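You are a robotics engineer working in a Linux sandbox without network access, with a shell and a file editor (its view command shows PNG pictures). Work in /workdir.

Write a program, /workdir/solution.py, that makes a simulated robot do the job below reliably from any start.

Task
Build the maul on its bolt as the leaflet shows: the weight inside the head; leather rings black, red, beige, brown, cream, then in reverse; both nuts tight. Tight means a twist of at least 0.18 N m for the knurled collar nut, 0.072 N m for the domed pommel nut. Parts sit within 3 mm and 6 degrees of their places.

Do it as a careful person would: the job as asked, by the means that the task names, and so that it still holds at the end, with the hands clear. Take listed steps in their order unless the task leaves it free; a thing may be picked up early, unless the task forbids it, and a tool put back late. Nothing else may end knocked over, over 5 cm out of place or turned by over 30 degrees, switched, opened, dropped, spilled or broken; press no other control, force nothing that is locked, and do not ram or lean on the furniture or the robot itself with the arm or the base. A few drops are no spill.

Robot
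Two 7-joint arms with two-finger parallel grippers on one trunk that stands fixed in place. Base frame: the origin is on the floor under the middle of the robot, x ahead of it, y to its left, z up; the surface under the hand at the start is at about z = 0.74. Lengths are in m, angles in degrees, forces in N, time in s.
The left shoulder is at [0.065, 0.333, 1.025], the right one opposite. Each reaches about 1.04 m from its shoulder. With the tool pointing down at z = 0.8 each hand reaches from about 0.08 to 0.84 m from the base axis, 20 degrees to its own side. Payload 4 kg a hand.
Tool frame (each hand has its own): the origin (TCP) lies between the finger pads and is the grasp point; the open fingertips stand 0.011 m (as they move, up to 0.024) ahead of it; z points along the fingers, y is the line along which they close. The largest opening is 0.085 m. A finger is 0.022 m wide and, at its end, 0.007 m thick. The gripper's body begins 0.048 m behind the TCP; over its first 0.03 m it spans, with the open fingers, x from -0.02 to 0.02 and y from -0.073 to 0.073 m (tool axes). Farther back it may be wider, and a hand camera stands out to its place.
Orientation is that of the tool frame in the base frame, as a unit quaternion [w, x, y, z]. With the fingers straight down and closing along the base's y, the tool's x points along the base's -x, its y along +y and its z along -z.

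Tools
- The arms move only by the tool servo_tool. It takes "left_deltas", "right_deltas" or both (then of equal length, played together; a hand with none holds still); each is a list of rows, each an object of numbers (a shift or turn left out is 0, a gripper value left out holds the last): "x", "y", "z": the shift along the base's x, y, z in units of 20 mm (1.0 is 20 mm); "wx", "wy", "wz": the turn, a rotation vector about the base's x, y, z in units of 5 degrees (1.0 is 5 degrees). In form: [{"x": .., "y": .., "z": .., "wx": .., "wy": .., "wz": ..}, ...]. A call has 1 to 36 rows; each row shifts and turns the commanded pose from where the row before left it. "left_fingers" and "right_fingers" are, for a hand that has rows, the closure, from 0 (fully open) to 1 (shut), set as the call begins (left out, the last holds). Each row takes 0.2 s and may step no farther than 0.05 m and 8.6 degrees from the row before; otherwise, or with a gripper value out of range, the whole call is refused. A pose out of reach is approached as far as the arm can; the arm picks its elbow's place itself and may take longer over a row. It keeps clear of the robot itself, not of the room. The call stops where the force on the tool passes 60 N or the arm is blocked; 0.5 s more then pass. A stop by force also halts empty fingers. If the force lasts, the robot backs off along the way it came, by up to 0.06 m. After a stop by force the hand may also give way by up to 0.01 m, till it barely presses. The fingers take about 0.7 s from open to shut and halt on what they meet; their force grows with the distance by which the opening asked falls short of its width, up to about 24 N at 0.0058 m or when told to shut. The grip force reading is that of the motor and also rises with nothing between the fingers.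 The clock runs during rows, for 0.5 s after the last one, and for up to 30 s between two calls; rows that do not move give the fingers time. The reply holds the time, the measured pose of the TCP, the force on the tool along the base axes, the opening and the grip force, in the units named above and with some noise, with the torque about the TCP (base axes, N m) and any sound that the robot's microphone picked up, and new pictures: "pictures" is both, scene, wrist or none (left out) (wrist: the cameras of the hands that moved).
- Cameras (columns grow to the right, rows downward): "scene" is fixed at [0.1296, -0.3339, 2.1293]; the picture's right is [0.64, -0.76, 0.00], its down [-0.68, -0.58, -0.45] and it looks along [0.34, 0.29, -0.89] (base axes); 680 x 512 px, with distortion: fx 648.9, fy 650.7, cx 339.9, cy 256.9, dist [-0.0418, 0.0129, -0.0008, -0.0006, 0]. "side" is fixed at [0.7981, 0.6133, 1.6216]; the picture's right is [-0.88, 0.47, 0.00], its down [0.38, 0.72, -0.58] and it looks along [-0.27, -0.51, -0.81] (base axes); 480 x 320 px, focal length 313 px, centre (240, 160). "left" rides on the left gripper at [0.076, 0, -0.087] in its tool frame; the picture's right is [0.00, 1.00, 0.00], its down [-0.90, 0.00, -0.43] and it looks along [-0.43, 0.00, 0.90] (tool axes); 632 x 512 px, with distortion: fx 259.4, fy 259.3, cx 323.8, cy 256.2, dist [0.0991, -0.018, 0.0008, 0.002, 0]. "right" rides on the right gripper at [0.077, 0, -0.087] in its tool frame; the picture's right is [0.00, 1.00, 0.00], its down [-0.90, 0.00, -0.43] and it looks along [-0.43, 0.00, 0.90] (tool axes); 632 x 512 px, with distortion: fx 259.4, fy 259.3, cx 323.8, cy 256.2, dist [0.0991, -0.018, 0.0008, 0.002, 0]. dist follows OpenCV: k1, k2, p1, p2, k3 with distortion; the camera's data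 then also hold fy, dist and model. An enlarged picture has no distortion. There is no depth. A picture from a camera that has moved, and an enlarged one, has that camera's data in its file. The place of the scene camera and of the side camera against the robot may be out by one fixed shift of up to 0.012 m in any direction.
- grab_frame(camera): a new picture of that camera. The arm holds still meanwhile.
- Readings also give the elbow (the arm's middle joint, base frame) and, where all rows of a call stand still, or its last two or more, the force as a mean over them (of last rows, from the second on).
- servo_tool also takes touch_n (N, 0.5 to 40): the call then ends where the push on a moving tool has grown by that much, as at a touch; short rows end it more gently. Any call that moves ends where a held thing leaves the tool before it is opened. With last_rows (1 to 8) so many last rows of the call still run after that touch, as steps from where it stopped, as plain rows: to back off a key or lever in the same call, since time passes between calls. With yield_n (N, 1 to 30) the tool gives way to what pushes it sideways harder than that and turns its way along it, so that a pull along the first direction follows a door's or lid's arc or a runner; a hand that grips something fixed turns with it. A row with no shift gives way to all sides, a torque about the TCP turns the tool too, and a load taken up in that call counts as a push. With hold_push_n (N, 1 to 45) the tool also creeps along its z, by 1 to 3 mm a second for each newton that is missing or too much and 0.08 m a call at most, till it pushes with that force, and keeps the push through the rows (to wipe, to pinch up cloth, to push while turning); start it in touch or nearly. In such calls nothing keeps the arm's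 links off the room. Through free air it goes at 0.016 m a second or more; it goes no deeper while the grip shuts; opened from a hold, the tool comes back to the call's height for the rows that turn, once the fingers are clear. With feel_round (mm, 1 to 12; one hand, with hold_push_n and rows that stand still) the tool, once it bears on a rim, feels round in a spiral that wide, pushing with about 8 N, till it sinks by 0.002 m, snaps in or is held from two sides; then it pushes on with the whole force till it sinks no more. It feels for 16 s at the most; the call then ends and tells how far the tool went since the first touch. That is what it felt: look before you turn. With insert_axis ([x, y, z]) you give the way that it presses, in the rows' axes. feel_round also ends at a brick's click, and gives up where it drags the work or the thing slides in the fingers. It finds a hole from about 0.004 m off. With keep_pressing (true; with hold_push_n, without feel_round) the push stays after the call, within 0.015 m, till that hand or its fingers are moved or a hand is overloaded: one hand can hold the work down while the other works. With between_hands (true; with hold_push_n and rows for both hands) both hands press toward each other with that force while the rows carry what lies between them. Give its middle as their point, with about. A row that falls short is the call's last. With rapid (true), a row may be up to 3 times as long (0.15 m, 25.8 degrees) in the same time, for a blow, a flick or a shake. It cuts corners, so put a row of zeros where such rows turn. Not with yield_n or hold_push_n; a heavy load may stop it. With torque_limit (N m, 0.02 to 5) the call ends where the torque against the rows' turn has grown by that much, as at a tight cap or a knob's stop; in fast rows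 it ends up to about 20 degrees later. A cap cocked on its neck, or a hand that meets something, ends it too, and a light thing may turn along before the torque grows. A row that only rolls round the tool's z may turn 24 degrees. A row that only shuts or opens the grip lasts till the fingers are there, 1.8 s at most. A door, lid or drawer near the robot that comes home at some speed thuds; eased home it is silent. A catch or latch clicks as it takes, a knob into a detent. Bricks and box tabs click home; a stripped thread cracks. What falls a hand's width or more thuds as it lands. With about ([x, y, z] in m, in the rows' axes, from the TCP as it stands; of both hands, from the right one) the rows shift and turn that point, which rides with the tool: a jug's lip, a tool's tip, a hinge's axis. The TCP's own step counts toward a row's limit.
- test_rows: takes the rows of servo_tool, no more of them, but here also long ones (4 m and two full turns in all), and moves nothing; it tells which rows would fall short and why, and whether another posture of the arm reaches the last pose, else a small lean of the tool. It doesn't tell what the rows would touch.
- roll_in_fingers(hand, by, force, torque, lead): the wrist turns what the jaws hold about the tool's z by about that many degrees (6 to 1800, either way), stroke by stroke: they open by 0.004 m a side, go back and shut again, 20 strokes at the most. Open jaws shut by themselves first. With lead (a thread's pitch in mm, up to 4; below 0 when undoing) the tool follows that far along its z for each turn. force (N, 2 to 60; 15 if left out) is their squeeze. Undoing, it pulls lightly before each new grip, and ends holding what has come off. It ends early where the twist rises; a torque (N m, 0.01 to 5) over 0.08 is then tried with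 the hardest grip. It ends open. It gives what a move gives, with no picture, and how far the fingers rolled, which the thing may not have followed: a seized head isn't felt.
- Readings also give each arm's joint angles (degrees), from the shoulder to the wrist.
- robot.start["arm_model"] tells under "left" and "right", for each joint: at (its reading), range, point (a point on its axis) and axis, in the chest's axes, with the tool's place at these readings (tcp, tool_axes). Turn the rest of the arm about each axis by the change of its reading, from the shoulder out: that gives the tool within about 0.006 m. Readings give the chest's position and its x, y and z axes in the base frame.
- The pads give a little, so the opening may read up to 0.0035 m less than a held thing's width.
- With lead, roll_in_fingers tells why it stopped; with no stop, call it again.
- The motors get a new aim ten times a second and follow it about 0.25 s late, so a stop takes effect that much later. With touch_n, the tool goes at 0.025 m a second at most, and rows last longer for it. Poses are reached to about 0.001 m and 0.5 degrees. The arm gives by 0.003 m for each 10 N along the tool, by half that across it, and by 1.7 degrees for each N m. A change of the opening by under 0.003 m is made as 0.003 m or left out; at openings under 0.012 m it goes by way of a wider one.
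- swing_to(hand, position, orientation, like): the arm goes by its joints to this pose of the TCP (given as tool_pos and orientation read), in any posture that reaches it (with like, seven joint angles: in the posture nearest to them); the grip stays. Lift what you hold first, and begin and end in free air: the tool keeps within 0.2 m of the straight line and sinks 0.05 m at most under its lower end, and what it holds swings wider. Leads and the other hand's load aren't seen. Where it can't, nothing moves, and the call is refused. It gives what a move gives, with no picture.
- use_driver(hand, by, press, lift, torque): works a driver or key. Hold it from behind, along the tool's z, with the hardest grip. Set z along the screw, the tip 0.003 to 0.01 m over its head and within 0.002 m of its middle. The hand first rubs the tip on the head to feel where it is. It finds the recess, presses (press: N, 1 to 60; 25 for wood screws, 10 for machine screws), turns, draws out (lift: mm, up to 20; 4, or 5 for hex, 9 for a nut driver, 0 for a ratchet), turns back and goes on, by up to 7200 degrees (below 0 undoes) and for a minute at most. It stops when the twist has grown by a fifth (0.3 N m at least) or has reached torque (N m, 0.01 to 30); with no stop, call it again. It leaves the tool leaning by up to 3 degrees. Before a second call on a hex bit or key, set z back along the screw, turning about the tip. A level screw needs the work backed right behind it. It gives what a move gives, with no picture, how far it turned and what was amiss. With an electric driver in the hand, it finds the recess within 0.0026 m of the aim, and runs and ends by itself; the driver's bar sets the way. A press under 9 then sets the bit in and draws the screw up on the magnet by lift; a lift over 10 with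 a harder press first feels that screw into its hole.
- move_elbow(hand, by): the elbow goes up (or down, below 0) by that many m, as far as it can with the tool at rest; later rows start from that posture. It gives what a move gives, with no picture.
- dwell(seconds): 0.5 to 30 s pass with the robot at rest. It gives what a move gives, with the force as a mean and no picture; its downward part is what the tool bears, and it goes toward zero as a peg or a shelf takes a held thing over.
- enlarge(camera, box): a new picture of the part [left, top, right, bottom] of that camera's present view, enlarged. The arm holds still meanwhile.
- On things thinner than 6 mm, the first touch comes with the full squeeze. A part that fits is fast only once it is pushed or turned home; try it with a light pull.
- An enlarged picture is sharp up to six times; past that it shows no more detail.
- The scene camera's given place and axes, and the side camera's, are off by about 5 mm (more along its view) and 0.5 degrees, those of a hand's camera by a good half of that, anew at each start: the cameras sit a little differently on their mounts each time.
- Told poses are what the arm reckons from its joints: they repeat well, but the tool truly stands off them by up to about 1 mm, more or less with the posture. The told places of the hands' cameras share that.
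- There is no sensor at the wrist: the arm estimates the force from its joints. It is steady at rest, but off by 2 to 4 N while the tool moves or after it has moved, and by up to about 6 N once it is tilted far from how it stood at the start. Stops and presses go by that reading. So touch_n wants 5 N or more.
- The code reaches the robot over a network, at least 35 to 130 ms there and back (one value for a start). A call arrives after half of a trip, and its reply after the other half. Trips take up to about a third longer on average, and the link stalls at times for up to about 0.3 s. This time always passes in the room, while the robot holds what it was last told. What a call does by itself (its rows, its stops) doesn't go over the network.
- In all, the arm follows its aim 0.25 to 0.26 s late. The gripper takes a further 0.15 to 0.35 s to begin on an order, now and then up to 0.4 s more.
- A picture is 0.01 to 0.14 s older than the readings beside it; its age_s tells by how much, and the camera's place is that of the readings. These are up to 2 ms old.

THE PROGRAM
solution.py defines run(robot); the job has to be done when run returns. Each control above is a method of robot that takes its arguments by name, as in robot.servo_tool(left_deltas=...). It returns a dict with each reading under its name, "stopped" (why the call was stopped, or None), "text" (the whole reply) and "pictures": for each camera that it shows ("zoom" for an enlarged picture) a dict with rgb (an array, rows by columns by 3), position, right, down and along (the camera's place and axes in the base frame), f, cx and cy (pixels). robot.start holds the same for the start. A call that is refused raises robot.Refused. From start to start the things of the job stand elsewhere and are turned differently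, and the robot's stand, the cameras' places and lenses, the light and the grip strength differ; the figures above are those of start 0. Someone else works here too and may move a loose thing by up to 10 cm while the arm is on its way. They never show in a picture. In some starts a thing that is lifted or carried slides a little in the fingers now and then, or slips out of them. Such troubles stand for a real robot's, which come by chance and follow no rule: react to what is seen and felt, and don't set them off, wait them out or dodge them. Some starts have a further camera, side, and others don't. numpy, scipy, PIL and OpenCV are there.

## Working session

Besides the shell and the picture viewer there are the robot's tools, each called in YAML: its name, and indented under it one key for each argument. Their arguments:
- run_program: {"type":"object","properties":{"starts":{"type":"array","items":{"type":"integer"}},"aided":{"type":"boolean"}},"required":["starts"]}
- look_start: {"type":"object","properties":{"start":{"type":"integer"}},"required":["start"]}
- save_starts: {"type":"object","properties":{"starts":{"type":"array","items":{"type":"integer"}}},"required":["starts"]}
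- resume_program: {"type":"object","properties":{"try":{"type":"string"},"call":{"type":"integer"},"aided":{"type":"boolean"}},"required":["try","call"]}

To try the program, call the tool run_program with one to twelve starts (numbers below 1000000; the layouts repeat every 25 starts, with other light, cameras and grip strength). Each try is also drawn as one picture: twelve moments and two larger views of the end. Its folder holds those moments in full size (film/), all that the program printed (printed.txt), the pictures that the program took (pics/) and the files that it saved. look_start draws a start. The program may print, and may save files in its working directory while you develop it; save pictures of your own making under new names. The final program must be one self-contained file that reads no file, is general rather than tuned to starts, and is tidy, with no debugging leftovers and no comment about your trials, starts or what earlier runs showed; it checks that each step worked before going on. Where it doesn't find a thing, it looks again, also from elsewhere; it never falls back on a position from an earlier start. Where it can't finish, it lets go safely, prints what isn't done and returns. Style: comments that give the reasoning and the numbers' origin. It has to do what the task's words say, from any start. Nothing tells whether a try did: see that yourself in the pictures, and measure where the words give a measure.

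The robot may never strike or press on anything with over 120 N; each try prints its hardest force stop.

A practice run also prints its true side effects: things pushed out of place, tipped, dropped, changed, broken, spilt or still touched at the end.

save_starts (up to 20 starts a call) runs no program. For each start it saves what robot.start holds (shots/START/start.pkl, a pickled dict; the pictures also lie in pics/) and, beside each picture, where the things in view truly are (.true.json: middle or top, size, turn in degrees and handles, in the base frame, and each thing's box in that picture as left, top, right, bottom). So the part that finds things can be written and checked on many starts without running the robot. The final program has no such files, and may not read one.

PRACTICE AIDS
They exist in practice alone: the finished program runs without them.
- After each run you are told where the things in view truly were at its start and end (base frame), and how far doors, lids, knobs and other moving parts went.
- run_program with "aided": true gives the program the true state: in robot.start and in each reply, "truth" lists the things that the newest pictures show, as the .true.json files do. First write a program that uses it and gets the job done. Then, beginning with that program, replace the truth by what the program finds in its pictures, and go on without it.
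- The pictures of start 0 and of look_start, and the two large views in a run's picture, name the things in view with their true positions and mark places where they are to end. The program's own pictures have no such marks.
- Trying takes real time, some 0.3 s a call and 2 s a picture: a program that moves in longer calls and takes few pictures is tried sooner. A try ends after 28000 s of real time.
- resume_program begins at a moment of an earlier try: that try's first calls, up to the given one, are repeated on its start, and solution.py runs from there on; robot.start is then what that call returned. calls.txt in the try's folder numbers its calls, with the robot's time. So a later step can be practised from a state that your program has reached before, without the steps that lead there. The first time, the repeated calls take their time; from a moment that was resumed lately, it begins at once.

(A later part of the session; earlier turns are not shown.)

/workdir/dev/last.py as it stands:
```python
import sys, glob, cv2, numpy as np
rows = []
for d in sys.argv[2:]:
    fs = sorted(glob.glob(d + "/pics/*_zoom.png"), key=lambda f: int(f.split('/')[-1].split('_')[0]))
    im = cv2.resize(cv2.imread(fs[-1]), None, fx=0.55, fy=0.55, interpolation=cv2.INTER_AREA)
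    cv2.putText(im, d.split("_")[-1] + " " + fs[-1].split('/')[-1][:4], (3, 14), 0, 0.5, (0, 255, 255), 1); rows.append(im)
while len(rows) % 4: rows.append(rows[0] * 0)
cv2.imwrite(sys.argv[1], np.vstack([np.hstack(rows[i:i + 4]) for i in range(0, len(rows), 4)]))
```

run_program:
  starts: [60000,60103,60205,60307,60410,60511,60613,60715,60816,60917,61019,61121]

```text
start 60000: the program ran to its end; ended at 1612 s after 960 calls; force stops 0; side effects: none; picture: runs/075_start60000/film.png
truly, at the start (base frame, m): brass head plate middle [0.622, 0.389, 0.759], turned -91.0 degrees; nylon head middle [0.561, 0.3, 0.774], turned -129.0 degrees; brass head plate middle [0.71, 0.307, 0.759], turned -91.0 degrees; steel weight middle [0.756, 0.414, 0.774], turned -73.0 degrees; black leather ring middle [0.379, -0.178, 0.745], turned 146.0 degrees; red leather ring middle [0.433, 0.331, 0.745], turned 95.0 degrees; beige leather ring middle [0.625, -0.189, 0.753], turned 53.0 degrees; brown leather ring middle [0.632, 0.241, 0.753], turned -168.0 degrees; cream leather ring middle [0.615, -0.121, 0.753], turned 8.0 degrees; cream leather ring middle [0.484, 0.201, 0.753], turned 90.0 degrees; brown leather ring middle [0.443, -0.243, 0.745], turned -13.0 degrees; beige leather ring middle [0.71, -0.363, 0.752], turned -112.0 degrees; red leather ring middle [0.559, -0.227, 0.753], turned 168.0 degrees; black leather ring middle [0.543, 0.396, 0.753], turned 60.0 degrees; butt washer middle [0.625, -0.315, 0.758], turned -90.0 degrees; knurled collar nut middle [0.731, 0.175, 0.752], turned -154.0 degrees
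truly, at the end (base frame, m): brass head plate middle [0.625, 0.03, 0.825], turned -129.0 degrees; nylon head middle [0.625, 0.03, 0.796], turned 159.0 degrees; brass head plate middle [0.625, 0.029, 0.767], turned -106.0 degrees; steel weight middle [0.625, 0.03, 0.796], turned -110.0 degrees; black leather ring middle [0.625, 0.03, 0.845], turned 77.0 degrees; red leather ring middle [0.625, 0.029, 0.855], turned 5.0 degrees; beige leather ring middle [0.625, 0.03, 0.865], turned 68.0 degrees; brown leather ring middle [0.625, 0.03, 0.875], turned 173.0 degrees; cream leather ring middle [0.625, 0.03, 0.895], turned 17.0 degrees; cream leather ring middle [0.625, 0.03, 0.885], turned 28.0 degrees; brown leather ring middle [0.625, 0.03, 0.905], turned 58.0 degrees; beige leather ring middle [0.625, 0.03, 0.915], turned 3.0 degrees; red leather ring middle [0.625, 0.03, 0.925], turned 134.0 degrees; black leather ring middle [0.625, 0.03, 0.934], turned 7.0 degrees; butt washer middle [0.625, 0.03, 0.942], turned -75.0 degrees; knurled collar nut middle [0.625, 0.03, 0.834], turned -130.0 degrees
The maul is built and both nuts are tight.

start 60103: the program ran to its end; ended at 1711 s after 965 calls; force stops 0; side effects: none; picture: runs/075_start60103/film.png
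truly, at the start (base frame, m): brass head plate middle [0.627, 0.222, 0.759], turned -89.0 degrees; nylon head middle [0.741, 0.243, 0.774], turned -122.0 degrees; brass head plate middle [0.718, 0.144, 0.759], turned -89.0 degrees; steel weight middle [0.634, -0.03, 0.755], turned -178.0 degrees; black leather ring middle [0.419, -0.351, 0.745], turned 162.0 degrees; red leather ring middle [0.449, 0.141, 0.745], turned 63.0 degrees; beige leather ring middle [0.707, -0.368, 0.753], turned -10.0 degrees; brown leather ring middle [0.571, 0.084, 0.753], turned -2.0 degrees; cream leather ring middle [0.616, -0.377, 0.753], turned -144.0 degrees; cream leather ring middle [0.527, 0.207, 0.753], turned 27.0 degrees; brown leather ring middle [0.56, -0.499, 0.753], turned 140.0 degrees; beige leather ring middle [0.586, -0.291, 0.753], turned -55.0 degrees; red leather ring middle [0.495, -0.513, 0.751], turned -86.0 degrees; black leather ring middle [0.426, 0.027, 0.745], turned 129.0 degrees; butt washer middle [0.625, -0.465, 0.758], turned -90.0 degrees; knurled collar nut middle [0.615, 0.158, 0.754], turned 90.0 degrees
truly, at the end (base frame, m): brass head plate middle [0.625, -0.12, 0.825], turned -179.0 degrees; nylon head middle [0.625, -0.12, 0.796], turned -157.0 degrees; brass head plate middle [0.625, -0.12, 0.767], turned -114.0 degrees; steel weight middle [0.625, -0.12, 0.796], turned 84.0 degrees; black leather ring middle [0.625, -0.12, 0.934], turned 90.0 degrees; red leather ring middle [0.625, -0.12, 0.855], turned 106.0 degrees; beige leather ring middle [0.626, -0.12, 0.865], turned 6.0 degrees; brown leather ring middle [0.625, -0.12, 0.875], turned -24.0 degrees; cream leather ring middle [0.625, -0.12, 0.895], turned -133.0 degrees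; cream leather ring middle [0.625, -0.12, 0.885], turned -8.0 degrees; brown leather ring middle [0.625, -0.12, 0.905], turned 161.0 degrees; beige leather ring middle [0.625, -0.12, 0.915], turned -55.0 degrees; red leather ring middle [0.625, -0.12, 0.925], turned 20.0 degrees; black leather ring middle [0.625, -0.12, 0.845], turned 127.0 degrees; butt washer middle [0.625, -0.12, 0.942], turned -80.0 degrees; knurled collar nut middle [0.625, -0.12, 0.834], turned 59.0 degrees
The maul is built and both nuts are tight.

start 60205: the program ran to its end; ended at 1714 s after 1016 calls; force stops 0; side effects: none; picture: runs/075_start60205/film.png
truly, at the start (base frame, m): brass head plate middle [0.675, 0.225, 0.759], turned -90.0 degrees; nylon head middle [0.776, 0.035, 0.774], turned 95.0 degrees; brass head plate middle [0.765, 0.145, 0.759], turned -90.0 degrees; steel weight middle [0.696, -0.01, 0.755], turned 179.0 degrees; black leather ring middle [0.554, -0.466, 0.753], turned 169.0 degrees; red leather ring middle [0.445, 0.035, 0.745], turned -38.0 degrees; beige leather ring middle [0.785, -0.253, 0.751], turned 78.0 degrees; brown leather ring middle [0.797, 0.217, 0.753], turned -130.0 degrees; cream leather ring middle [0.742, -0.33, 0.753], turned -80.0 degrees; cream leather ring middle [0.489, 0.094, 0.745], turned -21.0 degrees; brown leather ring middle [0.543, -0.275, 0.753], turned -54.0 degrees; beige leather ring middle [0.667, -0.363, 0.753], turned -86.0 degrees; red leather ring middle [0.415, -0.355, 0.745], turned 7.0 degrees; black leather ring middle [0.421, 0.161, 0.745], turned 49.0 degrees; butt washer middle [0.675, -0.465, 0.758], turned -90.0 degrees; knurled collar nut middle [0.703, 0.112, 0.754],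 turned 29.0 degrees
truly, at the end (base frame, m): brass head plate middle [0.675, -0.12, 0.767], turned -119.0 degrees; nylon head middle [0.675, -0.12, 0.796], turned 78.0 degrees; brass head plate middle [0.675, -0.12, 0.825], turned -116.0 degrees; steel weight middle [0.675, -0.12, 0.796], turned 5.0 degrees; black leather ring middle [0.675, -0.12, 0.934], turned -167.0 degrees; red leather ring middle [0.675, -0.121, 0.924], turned -93.0 degrees; beige leather ring middle [0.675, -0.121, 0.915], turned 29.0 degrees; brown leather ring middle [0.675, -0.12, 0.875], turned -162.0 degrees; cream leather ring middle [0.675, -0.12, 0.895], turned -69.0 degrees; cream leather ring middle [0.675, -0.121, 0.885], turned -34.0 degrees; brown leather ring middle [0.675, -0.12, 0.905], turned -51.0 degrees; beige leather ring middle [0.675, -0.12, 0.865], turned -68.0 degrees; red leather ring middle [0.675, -0.12, 0.855], turned -48.0 degrees; black leather ring middle [0.675, -0.12, 0.845], turned -14.0 degrees; butt washer middle [0.675, -0.12, 0.942], turned -74.0 degrees; knurled collar nut middle [0.675, -0.12, 0.834], turned -3.0 degrees
Trying again: the fingers shut to 0.0 mm on the black ring.
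The maul is built and both nuts are tight.

start 60307: the program ran to its end; ended at 1634 s after 983 calls; force stops 0; side effects: none; picture: runs/075_start60307/film.png
truly, at the start (base frame, m): brass head plate middle [0.625, 0.325, 0.759], turned -90.0 degrees; nylon head middle [0.747, 0.345, 0.774], turned 14.0 degrees; brass head plate middle [0.715, 0.245, 0.759], turned -90.0 degrees; steel weight middle [0.733, 0.13, 0.774], turned -136.0 degrees; black leather ring middle [0.433, -0.365, 0.745], turned 124.0 degrees; red leather ring middle [0.339, 0.236, 0.745], turned -162.0 degrees; beige leather ring middle [0.682, -0.22, 0.753], turned 115.0 degrees; brown leather ring middle [0.583, 0.131, 0.753], turned 85.0 degrees; cream leather ring middle [0.574, -0.338, 0.753], turned -131.0 degrees; cream leather ring middle [0.465, 0.118, 0.745], turned -177.0 degrees; brown leather ring middle [0.528, -0.402, 0.753], turned 138.0 degrees; beige leather ring middle [0.652, -0.153, 0.751], turned 16.0 degrees; red leather ring middle [0.481, -0.188, 0.75], turned 143.0 degrees; black leather ring middle [0.518, 0.143, 0.753], turned -37.0 degrees; butt washer middle [0.625, -0.365, 0.758], turned -90.0 degrees; knurled collar nut middle [0.608, 0.216, 0.754], turned -126.0 degrees
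truly, at the end (base frame, m): brass head plate middle [0.625, -0.02, 0.825], turned -125.0 degrees; nylon head middle [0.625, -0.021, 0.796], turned -24.0 degrees; brass head plate middle [0.625, -0.021, 0.767], turned -117.0 degrees; steel weight middle [0.625, -0.021, 0.796], turned -154.0 degrees; black leather ring middle [0.625, -0.02, 0.845], turned 94.0 degrees; red leather ring middle [0.625, -0.021, 0.855], turned 89.0 degrees; beige leather ring middle [0.625, -0.02, 0.915], turned 132.0 degrees; brown leather ring middle [0.625, -0.02, 0.905], turned 55.0 degrees; cream leather ring middle [0.625, -0.02, 0.895], turned -100.0 degrees; cream leather ring middle [0.625, -0.02, 0.885], turned 123.0 degrees; brown leather ring middle [0.625, -0.02, 0.875], turned -135.0 degrees; beige leather ring middle [0.625, -0.02, 0.865], turned -23.0 degrees; red leather ring middle [0.625, -0.02, 0.924], turned 5.0 degrees; black leather ring middle [0.625, -0.021, 0.934], turned -66.0 degrees; butt washer middle [0.625, -0.02, 0.942], turned -79.0 degrees; knurled collar nut middle [0.625, -0.02, 0.834], turned -161.0 degrees
Trying again: the fingers shut to 0.0 mm on the brown ring.
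The maul is built and both nuts are tight.

start 60410: the program ran to its end; ended at 1667 s after 978 calls; force stops 0; side effects: none; picture: runs/075_start60410/film.png
truly, at the start (base frame, m): brass head plate middle [0.625, 0.275, 0.759], turned -90.0 degrees; nylon head middle [0.725, 0.302, 0.774], turned 6.0 degrees; brass head plate middle [0.715, 0.195, 0.759], turned -90.0 degrees; steel weight middle [0.66, 0.174, 0.774], turned 5.0 degrees; black leather ring middle [0.421, -0.301, 0.745], turned 135.0 degrees; red leather ring middle [0.405, 0.067, 0.745], turned 124.0 degrees; beige leather ring middle [0.769, -0.375, 0.75], turned 122.0 degrees; brown leather ring middle [0.733, 0.101, 0.753], turned 55.0 degrees; cream leather ring middle [0.726, -0.269, 0.753], turned -124.0 degrees; cream leather ring middle [0.558, 0.299, 0.753], turned -38.0 degrees; brown leather ring middle [0.511, -0.467, 0.751], turned 178.0 degrees; beige leather ring middle [0.597, -0.271, 0.753], turned 141.0 degrees; red leather ring middle [0.445, -0.415, 0.745], turned -111.0 degrees; black leather ring middle [0.48, 0.254, 0.75], turned 81.0 degrees; butt washer middle [0.625, -0.415, 0.758], turned -90.0 degrees; knurled collar nut middle [0.588, 0.195, 0.754], turned -34.0 degrees
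truly, at the end (base frame, m): brass head plate middle [0.625, -0.07, 0.767], turned -121.0 degrees; nylon head middle [0.625, -0.07, 0.796], turned -30.0 degrees; brass head plate middle [0.625, -0.071, 0.825], turned -119.0 degrees; steel weight middle [0.625, -0.07, 0.796], turned -17.0 degrees; black leather ring middle [0.625, -0.07, 0.934], turned 68.0 degrees; red leather ring middle [0.625, -0.07, 0.924], turned -156.0 degrees; beige leather ring middle [0.625, -0.07, 0.915], turned 153.0 degrees; brown leather ring middle [0.625, -0.07, 0.875], turned 48.0 degrees; cream leather ring middle [0.625, -0.07, 0.885], turned -112.0 degrees; cream leather ring middle [0.625, -0.07, 0.895], turned -76.0 degrees; brown leather ring middle [0.625, -0.07, 0.905], turned -106.0 degrees; beige leather ring middle [0.625, -0.07, 0.865], turned 155.0 degrees; red leather ring middle [0.625, -0.07, 0.855], turned -136.0 degrees; black leather ring middle [0.625, -0.07, 0.845], turned 177.0 degrees; butt washer middle [0.625, -0.07, 0.942], turned -69.0 degrees; knurled collar nut middle [0.625, -0.07, 0.834], turned -69.0 degrees
Trying again: the fingers shut to 0.0 mm on the red ring.
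The maul is built and both nuts are tight.

start 60511: the program ran to its end; ended at 1699 s after 997 calls; force stops 0; side effects: none; picture: runs/075_start60511/film.png
truly, at the start (base frame, m): brass head plate middle [0.627, 0.235, 0.759], turned -90.0 degrees; nylon head middle [0.77, 0.268, 0.771], turned 60.0 degrees; brass head plate middle [0.717, 0.154, 0.759], turned -90.0 degrees; steel weight middle [0.663, 0.033, 0.774], turned 132.0 degrees; black leather ring middle [0.481, -0.26, 0.745], turned 173.0 degrees; red leather ring middle [0.487, 0.225, 0.751], turned -110.0 degrees; beige leather ring middle [0.66, -0.473, 0.753], turned -21.0 degrees; brown leather ring middle [0.606, 0.071, 0.753], turned 83.0 degrees; cream leather ring middle [0.671, -0.4, 0.753], turned -45.0 degrees; cream leather ring middle [0.522, 0.025, 0.751], turned 137.0 degrees; brown leather ring middle [0.519, -0.461, 0.753], turned 118.0 degrees; beige leather ring middle [0.725, -0.457, 0.752], turned -156.0 degrees; red leather ring middle [0.502, -0.399, 0.753], turned -124.0 degrees; black leather ring middle [0.387, 0.064, 0.745], turned 12.0 degrees; butt washer middle [0.586, -0.488, 0.758], turned -90.0 degrees; knurled collar nut middle [0.686, 0.265, 0.754], turned 75.0 degrees
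truly, at the end (base frame, m): brass head plate middle [0.625, -0.119, 0.767], turned -122.0 degrees; nylon head middle [0.625, -0.12, 0.796], turned 0.0 degrees; brass head plate middle [0.626, -0.12, 0.825], turned -121.0 degrees; steel weight middle [0.625, -0.12, 0.796], turned 117.0 degrees; black leather ring middle [0.625, -0.12, 0.934], turned 91.0 degrees; red leather ring middle [0.625, -0.119, 0.855], turned -81.0 degrees; beige leather ring middle [0.625, -0.12, 0.865], turned 22.0 degrees; brown leather ring middle [0.625, -0.12, 0.875], turned 92.0 degrees; cream leather ring middle [0.625, -0.12, 0.885], turned -27.0 degrees; cream leather ring middle [0.625, -0.12, 0.895], turned 176.0 degrees; brown leather ring middle [0.625, -0.12, 0.905], turned 82.0 degrees; beige leather ring middle [0.625, -0.12, 0.914], turned -150.0 degrees; red leather ring middle [0.625, -0.12, 0.924], turned -65.0 degrees; black leather ring middle [0.625, -0.12, 0.845], turned 71.0 degrees; butt washer middle [0.625, -0.12, 0.942], turned -72.0 degrees; knurled collar nut middle [0.625, -0.12, 0.834], turned 22.0 degrees
The maul is built and both nuts are tight.

start 60613: the program ran to its end; ended at 1687 s after 1008 calls; force stops 0; side effects: none; picture: runs/075_start60613/film.png
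truly, at the start (base frame, m): brass head plate middle [0.626, 0.288, 0.759], turned -88.0 degrees; nylon head middle [0.702, 0.28, 0.774], turned 166.0 degrees; brass head plate middle [0.719, 0.212, 0.759], turned -88.0 degrees; steel weight middle [0.605, 0.224, 0.774], turned -64.0 degrees; black leather ring middle [0.322, -0.369, 0.745], turned 7.0 degrees; red leather ring middle [0.349, 0.096, 0.745], turned -174.0 degrees; beige leather ring middle [0.668, -0.222, 0.751], turned 20.0 degrees; brown leather ring middle [0.603, 0.133, 0.753], turned 167.0 degrees; cream leather ring middle [0.582, -0.269, 0.753], turned -92.0 degrees; cream leather ring middle [0.488, 0.305, 0.752], turned 104.0 degrees; brown leather ring middle [0.546, -0.463, 0.753], turned 30.0 degrees; beige leather ring middle [0.721, -0.223, 0.751], turned -21.0 degrees; red leather ring middle [0.537, -0.353, 0.753], turned 94.0 degrees; black leather ring middle [0.53, 0.093, 0.753], turned 130.0 degrees; butt washer middle [0.621, -0.434, 0.758], turned -90.0 degrees; knurled collar nut middle [0.699, 0.077, 0.751], turned 139.0 degrees
truly, at the end (base frame, m): brass head plate middle [0.625, -0.07, 0.767], turned -153.0 degrees; nylon head middle [0.625, -0.071, 0.796], turned 132.0 degrees; brass head plate middle [0.625, -0.07, 0.825], turned -119.0 degrees; steel weight middle [0.625, -0.07, 0.796], turned -91.0 degrees; black leather ring middle [0.625, -0.07, 0.845], turned -54.0 degrees; red leather ring middle [0.625, -0.07, 0.855], turned -117.0 degrees; beige leather ring middle [0.625, -0.07, 0.865], turned 9.0 degrees; brown leather ring middle [0.625, -0.07, 0.905], turned 138.0 degrees; cream leather ring middle [0.625, -0.07, 0.885], turned -85.0 degrees; cream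 leather ring middle [0.625, -0.07, 0.895], turned 100.0 degrees; brown leather ring middle [0.625, -0.07, 0.875], turned 1.0 degrees; beige leather ring middle [0.625, -0.07, 0.915], turned -59.0 degrees; red leather ring middle [0.625, -0.07, 0.925], turned 43.0 degrees; black leather ring middle [0.625, -0.07, 0.934], turned 101.0 degrees; butt washer middle [0.625, -0.07, 0.942], turned -78.0 degrees; knurled collar nut middle [0.625, -0.07, 0.834], turned 149.0 degrees
The maul is built and both nuts are tight.

start 60715: the program ran to its end; ended at 1676 s after 993 calls; force stops 0; side effects: none; picture: runs/075_start60715/film.png
truly, at the start (base frame, m): brass head plate middle [0.675, 0.225, 0.759], turned -90.0 degrees; nylon head middle [0.824, 0.269, 0.771], turned 159.0 degrees; brass head plate middle [0.765, 0.145, 0.759], turned -90.0 degrees; steel weight middle [0.722, -0.015, 0.755], turned -176.0 degrees; black leather ring middle [0.416, -0.304, 0.745], turned -130.0 degrees; red leather ring middle [0.598, 0.032, 0.753], turned -101.0 degrees; beige leather ring middle [0.788, -0.296, 0.753], turned 89.0 degrees; brown leather ring middle [0.787, 0.054, 0.753], turned -91.0 degrees; cream leather ring middle [0.678, -0.427, 0.753], turned 144.0 degrees; cream leather ring middle [0.46, 0.085, 0.745], turned -175.0 degrees; brown leather ring middle [0.48, -0.258, 0.745], turned -31.0 degrees; beige leather ring middle [0.623, -0.279, 0.753], turned -30.0 degrees; red leather ring middle [0.408, -0.396, 0.745], turned 165.0 degrees; black leather ring middle [0.579, 0.139, 0.753], turned -118.0 degrees; butt washer middle [0.682, -0.484, 0.758], turned -90.0 degrees; knurled collar nut middle [0.646, 0.152, 0.754],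 turned -86.0 degrees
truly, at the end (base frame, m): brass head plate middle [0.675, -0.121, 0.825], turned -121.0 degrees; nylon head middle [0.676, -0.12, 0.796], turned 130.0 degrees; brass head plate middle [0.675, -0.12, 0.767], turned -115.0 degrees; steel weight middle [0.675, -0.121, 0.796], turned 42.0 degrees; black leather ring middle [0.675, -0.12, 0.845], turned 166.0 degrees; red leather ring middle [0.675, -0.12, 0.924], turned -124.0 degrees; beige leather ring middle [0.675, -0.12, 0.914], turned 83.0 degrees; brown leather ring middle [0.675, -0.12, 0.905], turned -105.0 degrees; cream leather ring middle [0.676, -0.12, 0.885], turned -154.0 degrees; cream leather ring middle [0.675, -0.12, 0.895], turned 167.0 degrees; brown leather ring middle [0.676, -0.12, 0.875], turned -90.0 degrees; beige leather ring middle [0.675, -0.12, 0.865], turned -23.0 degrees; red leather ring middle [0.675, -0.12, 0.855], turned 113.0 degrees; black leather ring middle [0.675, -0.12, 0.934], turned -153.0 degrees; butt washer middle [0.675, -0.12, 0.942], turned -80.0 degrees; knurled collar nut middle [0.675, -0.12, 0.834], turned -125.0 degrees
Trying again: the nylon head is no longer where it was.
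Trying again: the beige ring slipped out of the fingers.
The maul is built and both nuts are tight.

start 60816: the program ran to its end; ended at 1839 s after 1053 calls; force stops 0; side effects: none; picture: runs/075_start60816/film.png
truly, at the start (base frame, m): brass head plate middle [0.633, 0.186, 0.759], turned -91.0 degrees; nylon head middle [0.708, 0.22, 0.774], turned -57.0 degrees; brass head plate middle [0.722, 0.105, 0.759], turned -91.0 degrees; steel weight middle [0.726, -0.01, 0.774], turned 39.0 degrees; black leather ring middle [0.454, -0.388, 0.745], turned -172.0 degrees; red leather ring middle [0.397, 0.149, 0.745], turned 74.0 degrees; beige leather ring middle [0.753, -0.458, 0.753], turned -142.0 degrees; brown leather ring middle [0.632, 0.051, 0.753], turned -23.0 degrees; cream leather ring middle [0.725, -0.398, 0.753], turned -123.0 degrees; cream leather ring middle [0.473, 0.089, 0.745], turned 3.0 degrees; brown leather ring middle [0.517, -0.335, 0.753], turned 146.0 degrees; beige leather ring middle [0.684, -0.456, 0.753], turned 57.0 degrees; red leather ring middle [0.393, -0.469, 0.745], turned -114.0 degrees; black leather ring middle [0.492, 0.021, 0.751], turned -106.0 degrees; butt washer middle [0.626, -0.508, 0.758], turned -92.0 degrees; knurled collar nut middle [0.57, 0.097, 0.754], turned 91.0 degrees
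truly, at the end (base frame, m): brass head plate middle [0.625, -0.17, 0.767], turned -121.0 degrees; nylon head middle [0.625, -0.17, 0.796], turned -92.0 degrees; brass head plate middle [0.625, -0.17, 0.825], turned -114.0 degrees; steel weight middle [0.626, -0.17, 0.796], turned 18.0 degrees; black leather ring middle [0.625, -0.17, 0.845], turned 151.0 degrees; red leather ring middle [0.625, -0.17, 0.924], turned 121.0 degrees; beige leather ring middle [0.625, -0.17, 0.915], turned -169.0 degrees; brown leather ring middle [0.625, -0.17, 0.875], turned -13.0 degrees; cream leather ring middle [0.625, -0.17, 0.885], turned -108.0 degrees; cream leather ring middle [0.625, -0.17, 0.895], turned -61.0 degrees; brown leather ring middle [0.625, -0.17, 0.905], turned 93.0 degrees; beige leather ring middle [0.625, -0.17, 0.865], turned 79.0 degrees; red leather ring middle [0.625, -0.17, 0.855], turned -154.0 degrees; black leather ring middle [0.625, -0.17, 0.934], turned -47.0 degrees; butt washer middle [0.625, -0.17, 0.942], turned -77.0 degrees; knurled collar nut middle [0.625, -0.17, 0.834], turned 60.0 degrees
Trying again: the beige ring slipped out of the fingers.
Trying again: the fingers shut to 0.0 mm on the red ring.
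Trying again: the red ring is no longer where it was.
Trying again: the black ring is no longer where it was.
The maul is built and both nuts are tight.

start 60917: the program ran to its end; ended at 1603 s after 971 calls; force stops 0; side effects: none; picture: runs/075_start60917/film.png
truly, at the start (base frame, m): brass head plate middle [0.625, 0.325, 0.759], turned -90.0 degrees; nylon head middle [0.773, 0.351, 0.771], turned -69.0 degrees; brass head plate middle [0.715, 0.245, 0.759], turned -90.0 degrees; steel weight middle [0.56, 0.348, 0.774], turned 141.0 degrees; black leather ring middle [0.485, -0.215, 0.751], turned -134.0 degrees; red leather ring middle [0.542, 0.245, 0.753], turned 99.0 degrees; beige leather ring middle [0.743, -0.23, 0.753], turned -83.0 degrees; brown leather ring middle [0.619, 0.146, 0.753], turned -10.0 degrees; cream leather ring middle [0.617, -0.268, 0.753], turned 61.0 degrees; cream leather ring middle [0.356, 0.309, 0.745], turned 51.0 degrees; brown leather ring middle [0.515, -0.382, 0.753], turned 116.0 degrees; beige leather ring middle [0.571, -0.366, 0.753], turned -2.0 degrees; red leather ring middle [0.457, -0.165, 0.745], turned -13.0 degrees; black leather ring middle [0.505, 0.126, 0.753], turned -162.0 degrees; butt washer middle [0.625, -0.365, 0.758], turned -90.0 degrees; knurled collar nut middle [0.643, 0.225, 0.754], turned -67.0 degrees
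truly, at the end (base frame, m): brass head plate middle [0.625, -0.02, 0.825], turned -126.0 degrees; nylon head middle [0.625, -0.02, 0.796], turned -104.0 degrees; brass head plate middle [0.625, -0.02, 0.767], turned -116.0 degrees; black leather ring middle [0.625, -0.02, 0.934], turned -80.0 degrees; red leather ring middle [0.625, -0.02, 0.855], turned 9.0 degrees; beige leather ring middle [0.625, -0.02, 0.915], turned -75.0 degrees; brown leather ring middle [0.625, -0.02, 0.875], turned -31.0 degrees; cream leather ring middle [0.625, -0.02, 0.885], turned 73.0 degrees; cream leather ring middle [0.625, -0.02, 0.895], turned -76.0 degrees; brown leather ring middle [0.625, -0.02, 0.905], turned -176.0 degrees; beige leather ring middle [0.625, -0.02, 0.865], turned -36.0 degrees; red leather ring middle [0.625, -0.02, 0.925], turned 39.0 degrees; black leather ring middle [0.625, -0.02, 0.845], turned -172.0 degrees; butt washer middle [0.626, -0.02, 0.942], turned -75.0 degrees; knurled collar nut middle [0.625, -0.02, 0.834], turned -96.0 degrees; domed pommel nut middle [0.625, -0.02, 0.954], turned 102.0 degrees
The maul is built and both nuts are tight.

start 61019: the program ran to its end; ended at 1741 s after 1010 calls; force stops 0; side effects: none; picture: runs/075_start61019/film.png
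truly, at the start (base frame, m): brass head plate middle [0.635, 0.274, 0.759], turned -90.0 degrees; nylon head middle [0.775, 0.306, 0.772], turned 4.0 degrees; brass head plate middle [0.725, 0.194, 0.759], turned -90.0 degrees; steel weight middle [0.588, 0.12, 0.774], turned 110.0 degrees; black leather ring middle [0.501, -0.466, 0.751], turned 136.0 degrees; red leather ring middle [0.404, 0.246, 0.745], turned -76.0 degrees; beige leather ring middle [0.727, -0.212, 0.753], turned 53.0 degrees; brown leather ring middle [0.651, 0.098, 0.753], turned -68.0 degrees; cream leather ring middle [0.654, -0.307, 0.753], turned 52.0 degrees; cream leather ring middle [0.5, 0.322, 0.751], turned -125.0 degrees; brown leather ring middle [0.39, -0.24, 0.745], turned 164.0 degrees; beige leather ring middle [0.767, -0.456, 0.75], turned -80.0 degrees; red leather ring middle [0.491, -0.259, 0.753], turned 170.0 degrees; black leather ring middle [0.522, 0.25, 0.753], turned 96.0 degrees; butt washer middle [0.625, -0.415, 0.758], turned -90.0 degrees; knurled collar nut middle [0.636, 0.178, 0.754], turned 31.0 degrees
truly, at the end (base frame, m): brass head plate middle [0.625, -0.07, 0.767], turned -121.0 degrees; nylon head middle [0.625, -0.07, 0.796], turned -52.0 degrees; brass head plate middle [0.625, -0.07, 0.825], turned -113.0 degrees; steel weight middle [0.625, -0.07, 0.796], turned 95.0 degrees; black leather ring middle [0.625, -0.07, 0.934], turned -141.0 degrees; red leather ring middle [0.625, -0.07, 0.855], turned -175.0 degrees; beige leather ring middle [0.625, -0.07, 0.865], turned 78.0 degrees; brown leather ring middle [0.625, -0.07, 0.875], turned -88.0 degrees; cream leather ring middle [0.625, -0.07, 0.895], turned 64.0 degrees; cream leather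 ring middle [0.625, -0.07, 0.885], turned 124.0 degrees; brown leather ring middle [0.625, -0.07, 0.905], turned 90.0 degrees; beige leather ring middle [0.625, -0.07, 0.915], turned -67.0 degrees; red leather ring middle [0.625, -0.07, 0.924], turned -125.0 degrees; black leather ring middle [0.625, -0.07, 0.845], turned -114.0 degrees; butt washer middle [0.625, -0.07, 0.942], turned -72.0 degrees; knurled collar nut middle [0.625, -0.07, 0.834], turned -7.0 degrees
Trying again: the black ring slipped out of the fingers.
Trying again: the black ring slipped out of the fingers.
Trying again: the cream ring is no longer where it was.
The maul is built and both nuts are tight.

start 61121: the program ran to its end; ended at 1680 s after 977 calls; force stops 0; side effects: none; picture: runs/075_start61121/film.png
truly, at the start (base frame, m): brass head plate middle [0.625, 0.225, 0.759], turned -90.0 degrees; nylon head middle [0.745, 0.286, 0.771], turned -175.0 degrees; brass head plate middle [0.715, 0.145, 0.759], turned -90.0 degrees; steel weight middle [0.701, 0.083, 0.774], turned -59.0 degrees; black leather ring middle [0.498, -0.375, 0.753], turned 163.0 degrees; red leather ring middle [0.518, 0.171, 0.753], turned -96.0 degrees; beige leather ring middle [0.747, -0.277, 0.753], turned 5.0 degrees; brown leather ring middle [0.631, 0.125, 0.753], turned 91.0 degrees; cream leather ring middle [0.747, -0.376, 0.753], turned 99.0 degrees; cream leather ring middle [0.321, 0.158, 0.745], turned 111.0 degrees; brown leather ring middle [0.416, -0.482, 0.745], turned 8.0 degrees; beige leather ring middle [0.671, -0.363, 0.753], turned -26.0 degrees; red leather ring middle [0.484, -0.305, 0.751], turned -65.0 degrees; black leather ring middle [0.421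, 0.017, 0.745], turned 102.0 degrees; butt washer middle [0.625, -0.465, 0.758], turned -90.0 degrees; knurled collar nut middle [0.574, 0.014, 0.752], turned -156.0 degrees
truly, at the end (base frame, m): brass head plate middle [0.625, -0.12, 0.767], turned -121.0 degrees; nylon head middle [0.625, -0.121, 0.796], turned 156.0 degrees; brass head plate middle [0.625, -0.121, 0.825], turned -118.0 degrees; steel weight middle [0.625, -0.121, 0.796], turned -80.0 degrees; black leather ring middle [0.625, -0.121, 0.934], turned 106.0 degrees; red leather ring middle [0.625, -0.121, 0.855], turned 178.0 degrees; beige leather ring middle [0.625, -0.121, 0.915], turned 3.0 degrees; brown leather ring middle [0.625, -0.121, 0.905], turned 58.0 degrees; cream leather ring middle [0.625, -0.121, 0.885], turned 140.0 degrees; cream leather ring middle [0.625, -0.12, 0.895], turned 168.0 degrees; brown leather ring middle [0.625, -0.121, 0.875], turned 100.0 degrees; beige leather ring middle [0.625, -0.121, 0.865], turned -27.0 degrees; red leather ring middle [0.625, -0.121, 0.924], turned -30.0 degrees; black leather ring middle [0.625, -0.121, 0.845], turned 22.0 degrees; butt washer middle [0.625, -0.121, 0.942], turned -83.0 degrees; knurled collar nut middle [0.625, -0.12, 0.834], turned -143.0 degrees
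The maul is built and both nuts are tight.
```

```bash
cd /workdir; md5sum solution.py dev/final_075.py; ls -d runs/075_start* | head -20; python3 dev/last.py view/j.png runs/075_start*
```

```text
f6d7161a139b861098641c8e7e385f56  solution.py
f6d7161a139b861098641c8e7e385f56  dev/final_075.py
runs/075_start60000
runs/075_start60103
runs/075_start60205
runs/075_start60307
runs/075_start60410
runs/075_start60511
runs/075_start60613
runs/075_start60715
runs/075_start60816
runs/075_start60917
runs/075_start61019
runs/075_start61121
```

View /workdir/view/j.png

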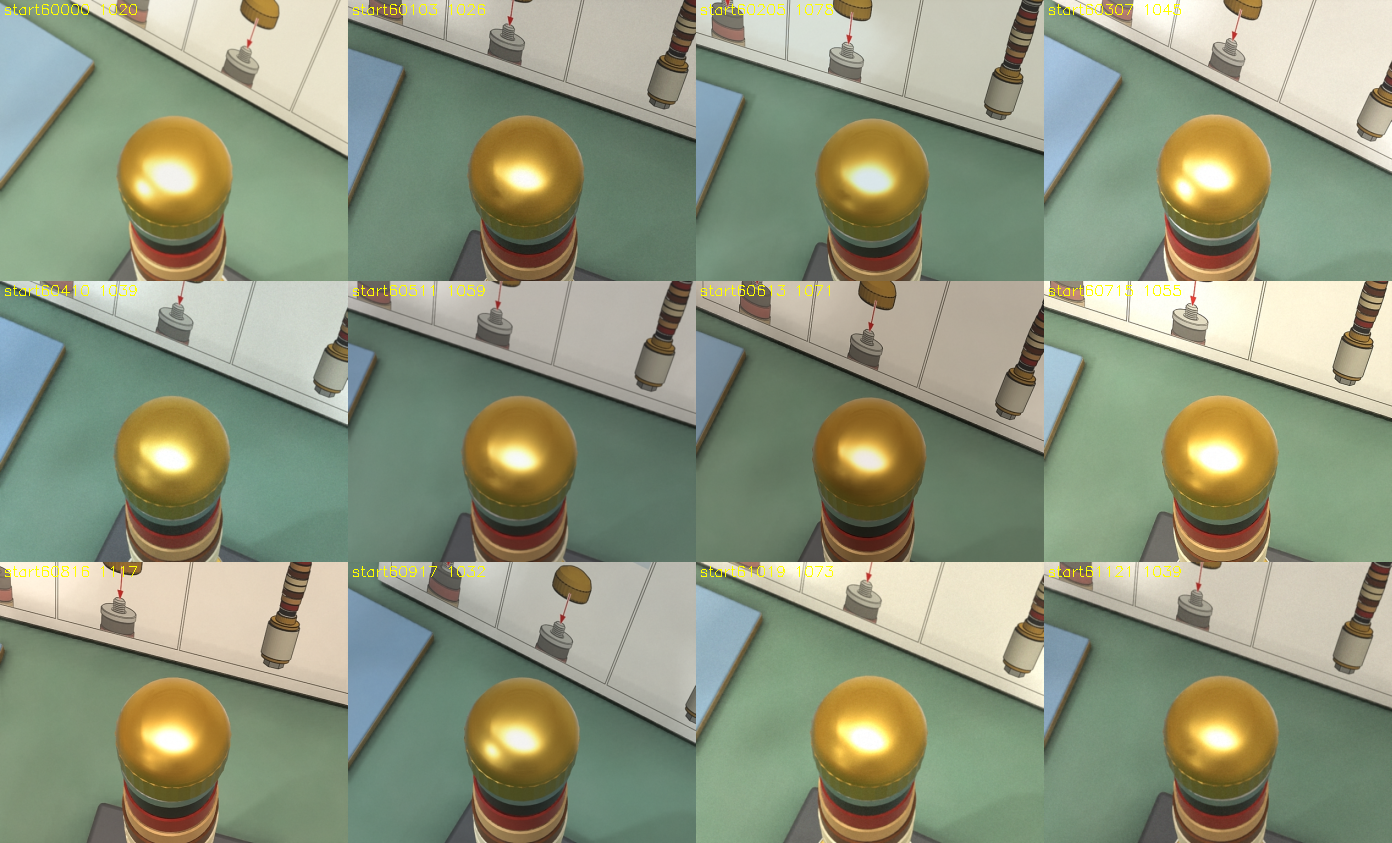

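```bash
cd /workdir; for d in runs/075_start*; do echo "== $d"; tail -n 8 $d/printed.txt; done
```

```text
== runs/075_start60000
The maul is built and both nuts are tight.
== runs/075_start60103
The maul is built and both nuts are tight.
== runs/075_start60205
Trying again: the fingers shut to 0.0 mm on the black ring.
The maul is built and both nuts are tight.
== runs/075_start60307
Trying again: the fingers shut to 0.0 mm on the brown ring.
The maul is built and both nuts are tight.
== runs/075_start60410
Trying again: the fingers shut to 0.0 mm on the red ring.
The maul is built and both nuts are tight.
== runs/075_start60511
The maul is built and both nuts are tight.
== runs/075_start60613
The maul is built and both nuts are tight.
== runs/075_start60715
Trying again: the nylon head is no longer where it was.
Trying again: the beige ring slipped out of the fingers.
The maul is built and both nuts are tight.
== runs/075_start60816
Trying again: the beige ring slipped out of the fingers.
Trying again: the fingers shut to 0.0 mm on the red ring.
Trying again: the red ring is no longer where it was.
Trying again: the black ring is no longer where it was.
The maul is built and both nuts are tight.
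== runs/075_start60917
The maul is built and both nuts are tight.
== runs/075_start61019
Trying again: the black ring slipped out of the fingers.
Trying again: the black ring slipped out of the fingers.
Trying again: the cream ring is no longer where it was.
The maul is built and both nuts are tight.
== runs/075_start61121
The maul is built and both nuts are tight.
```

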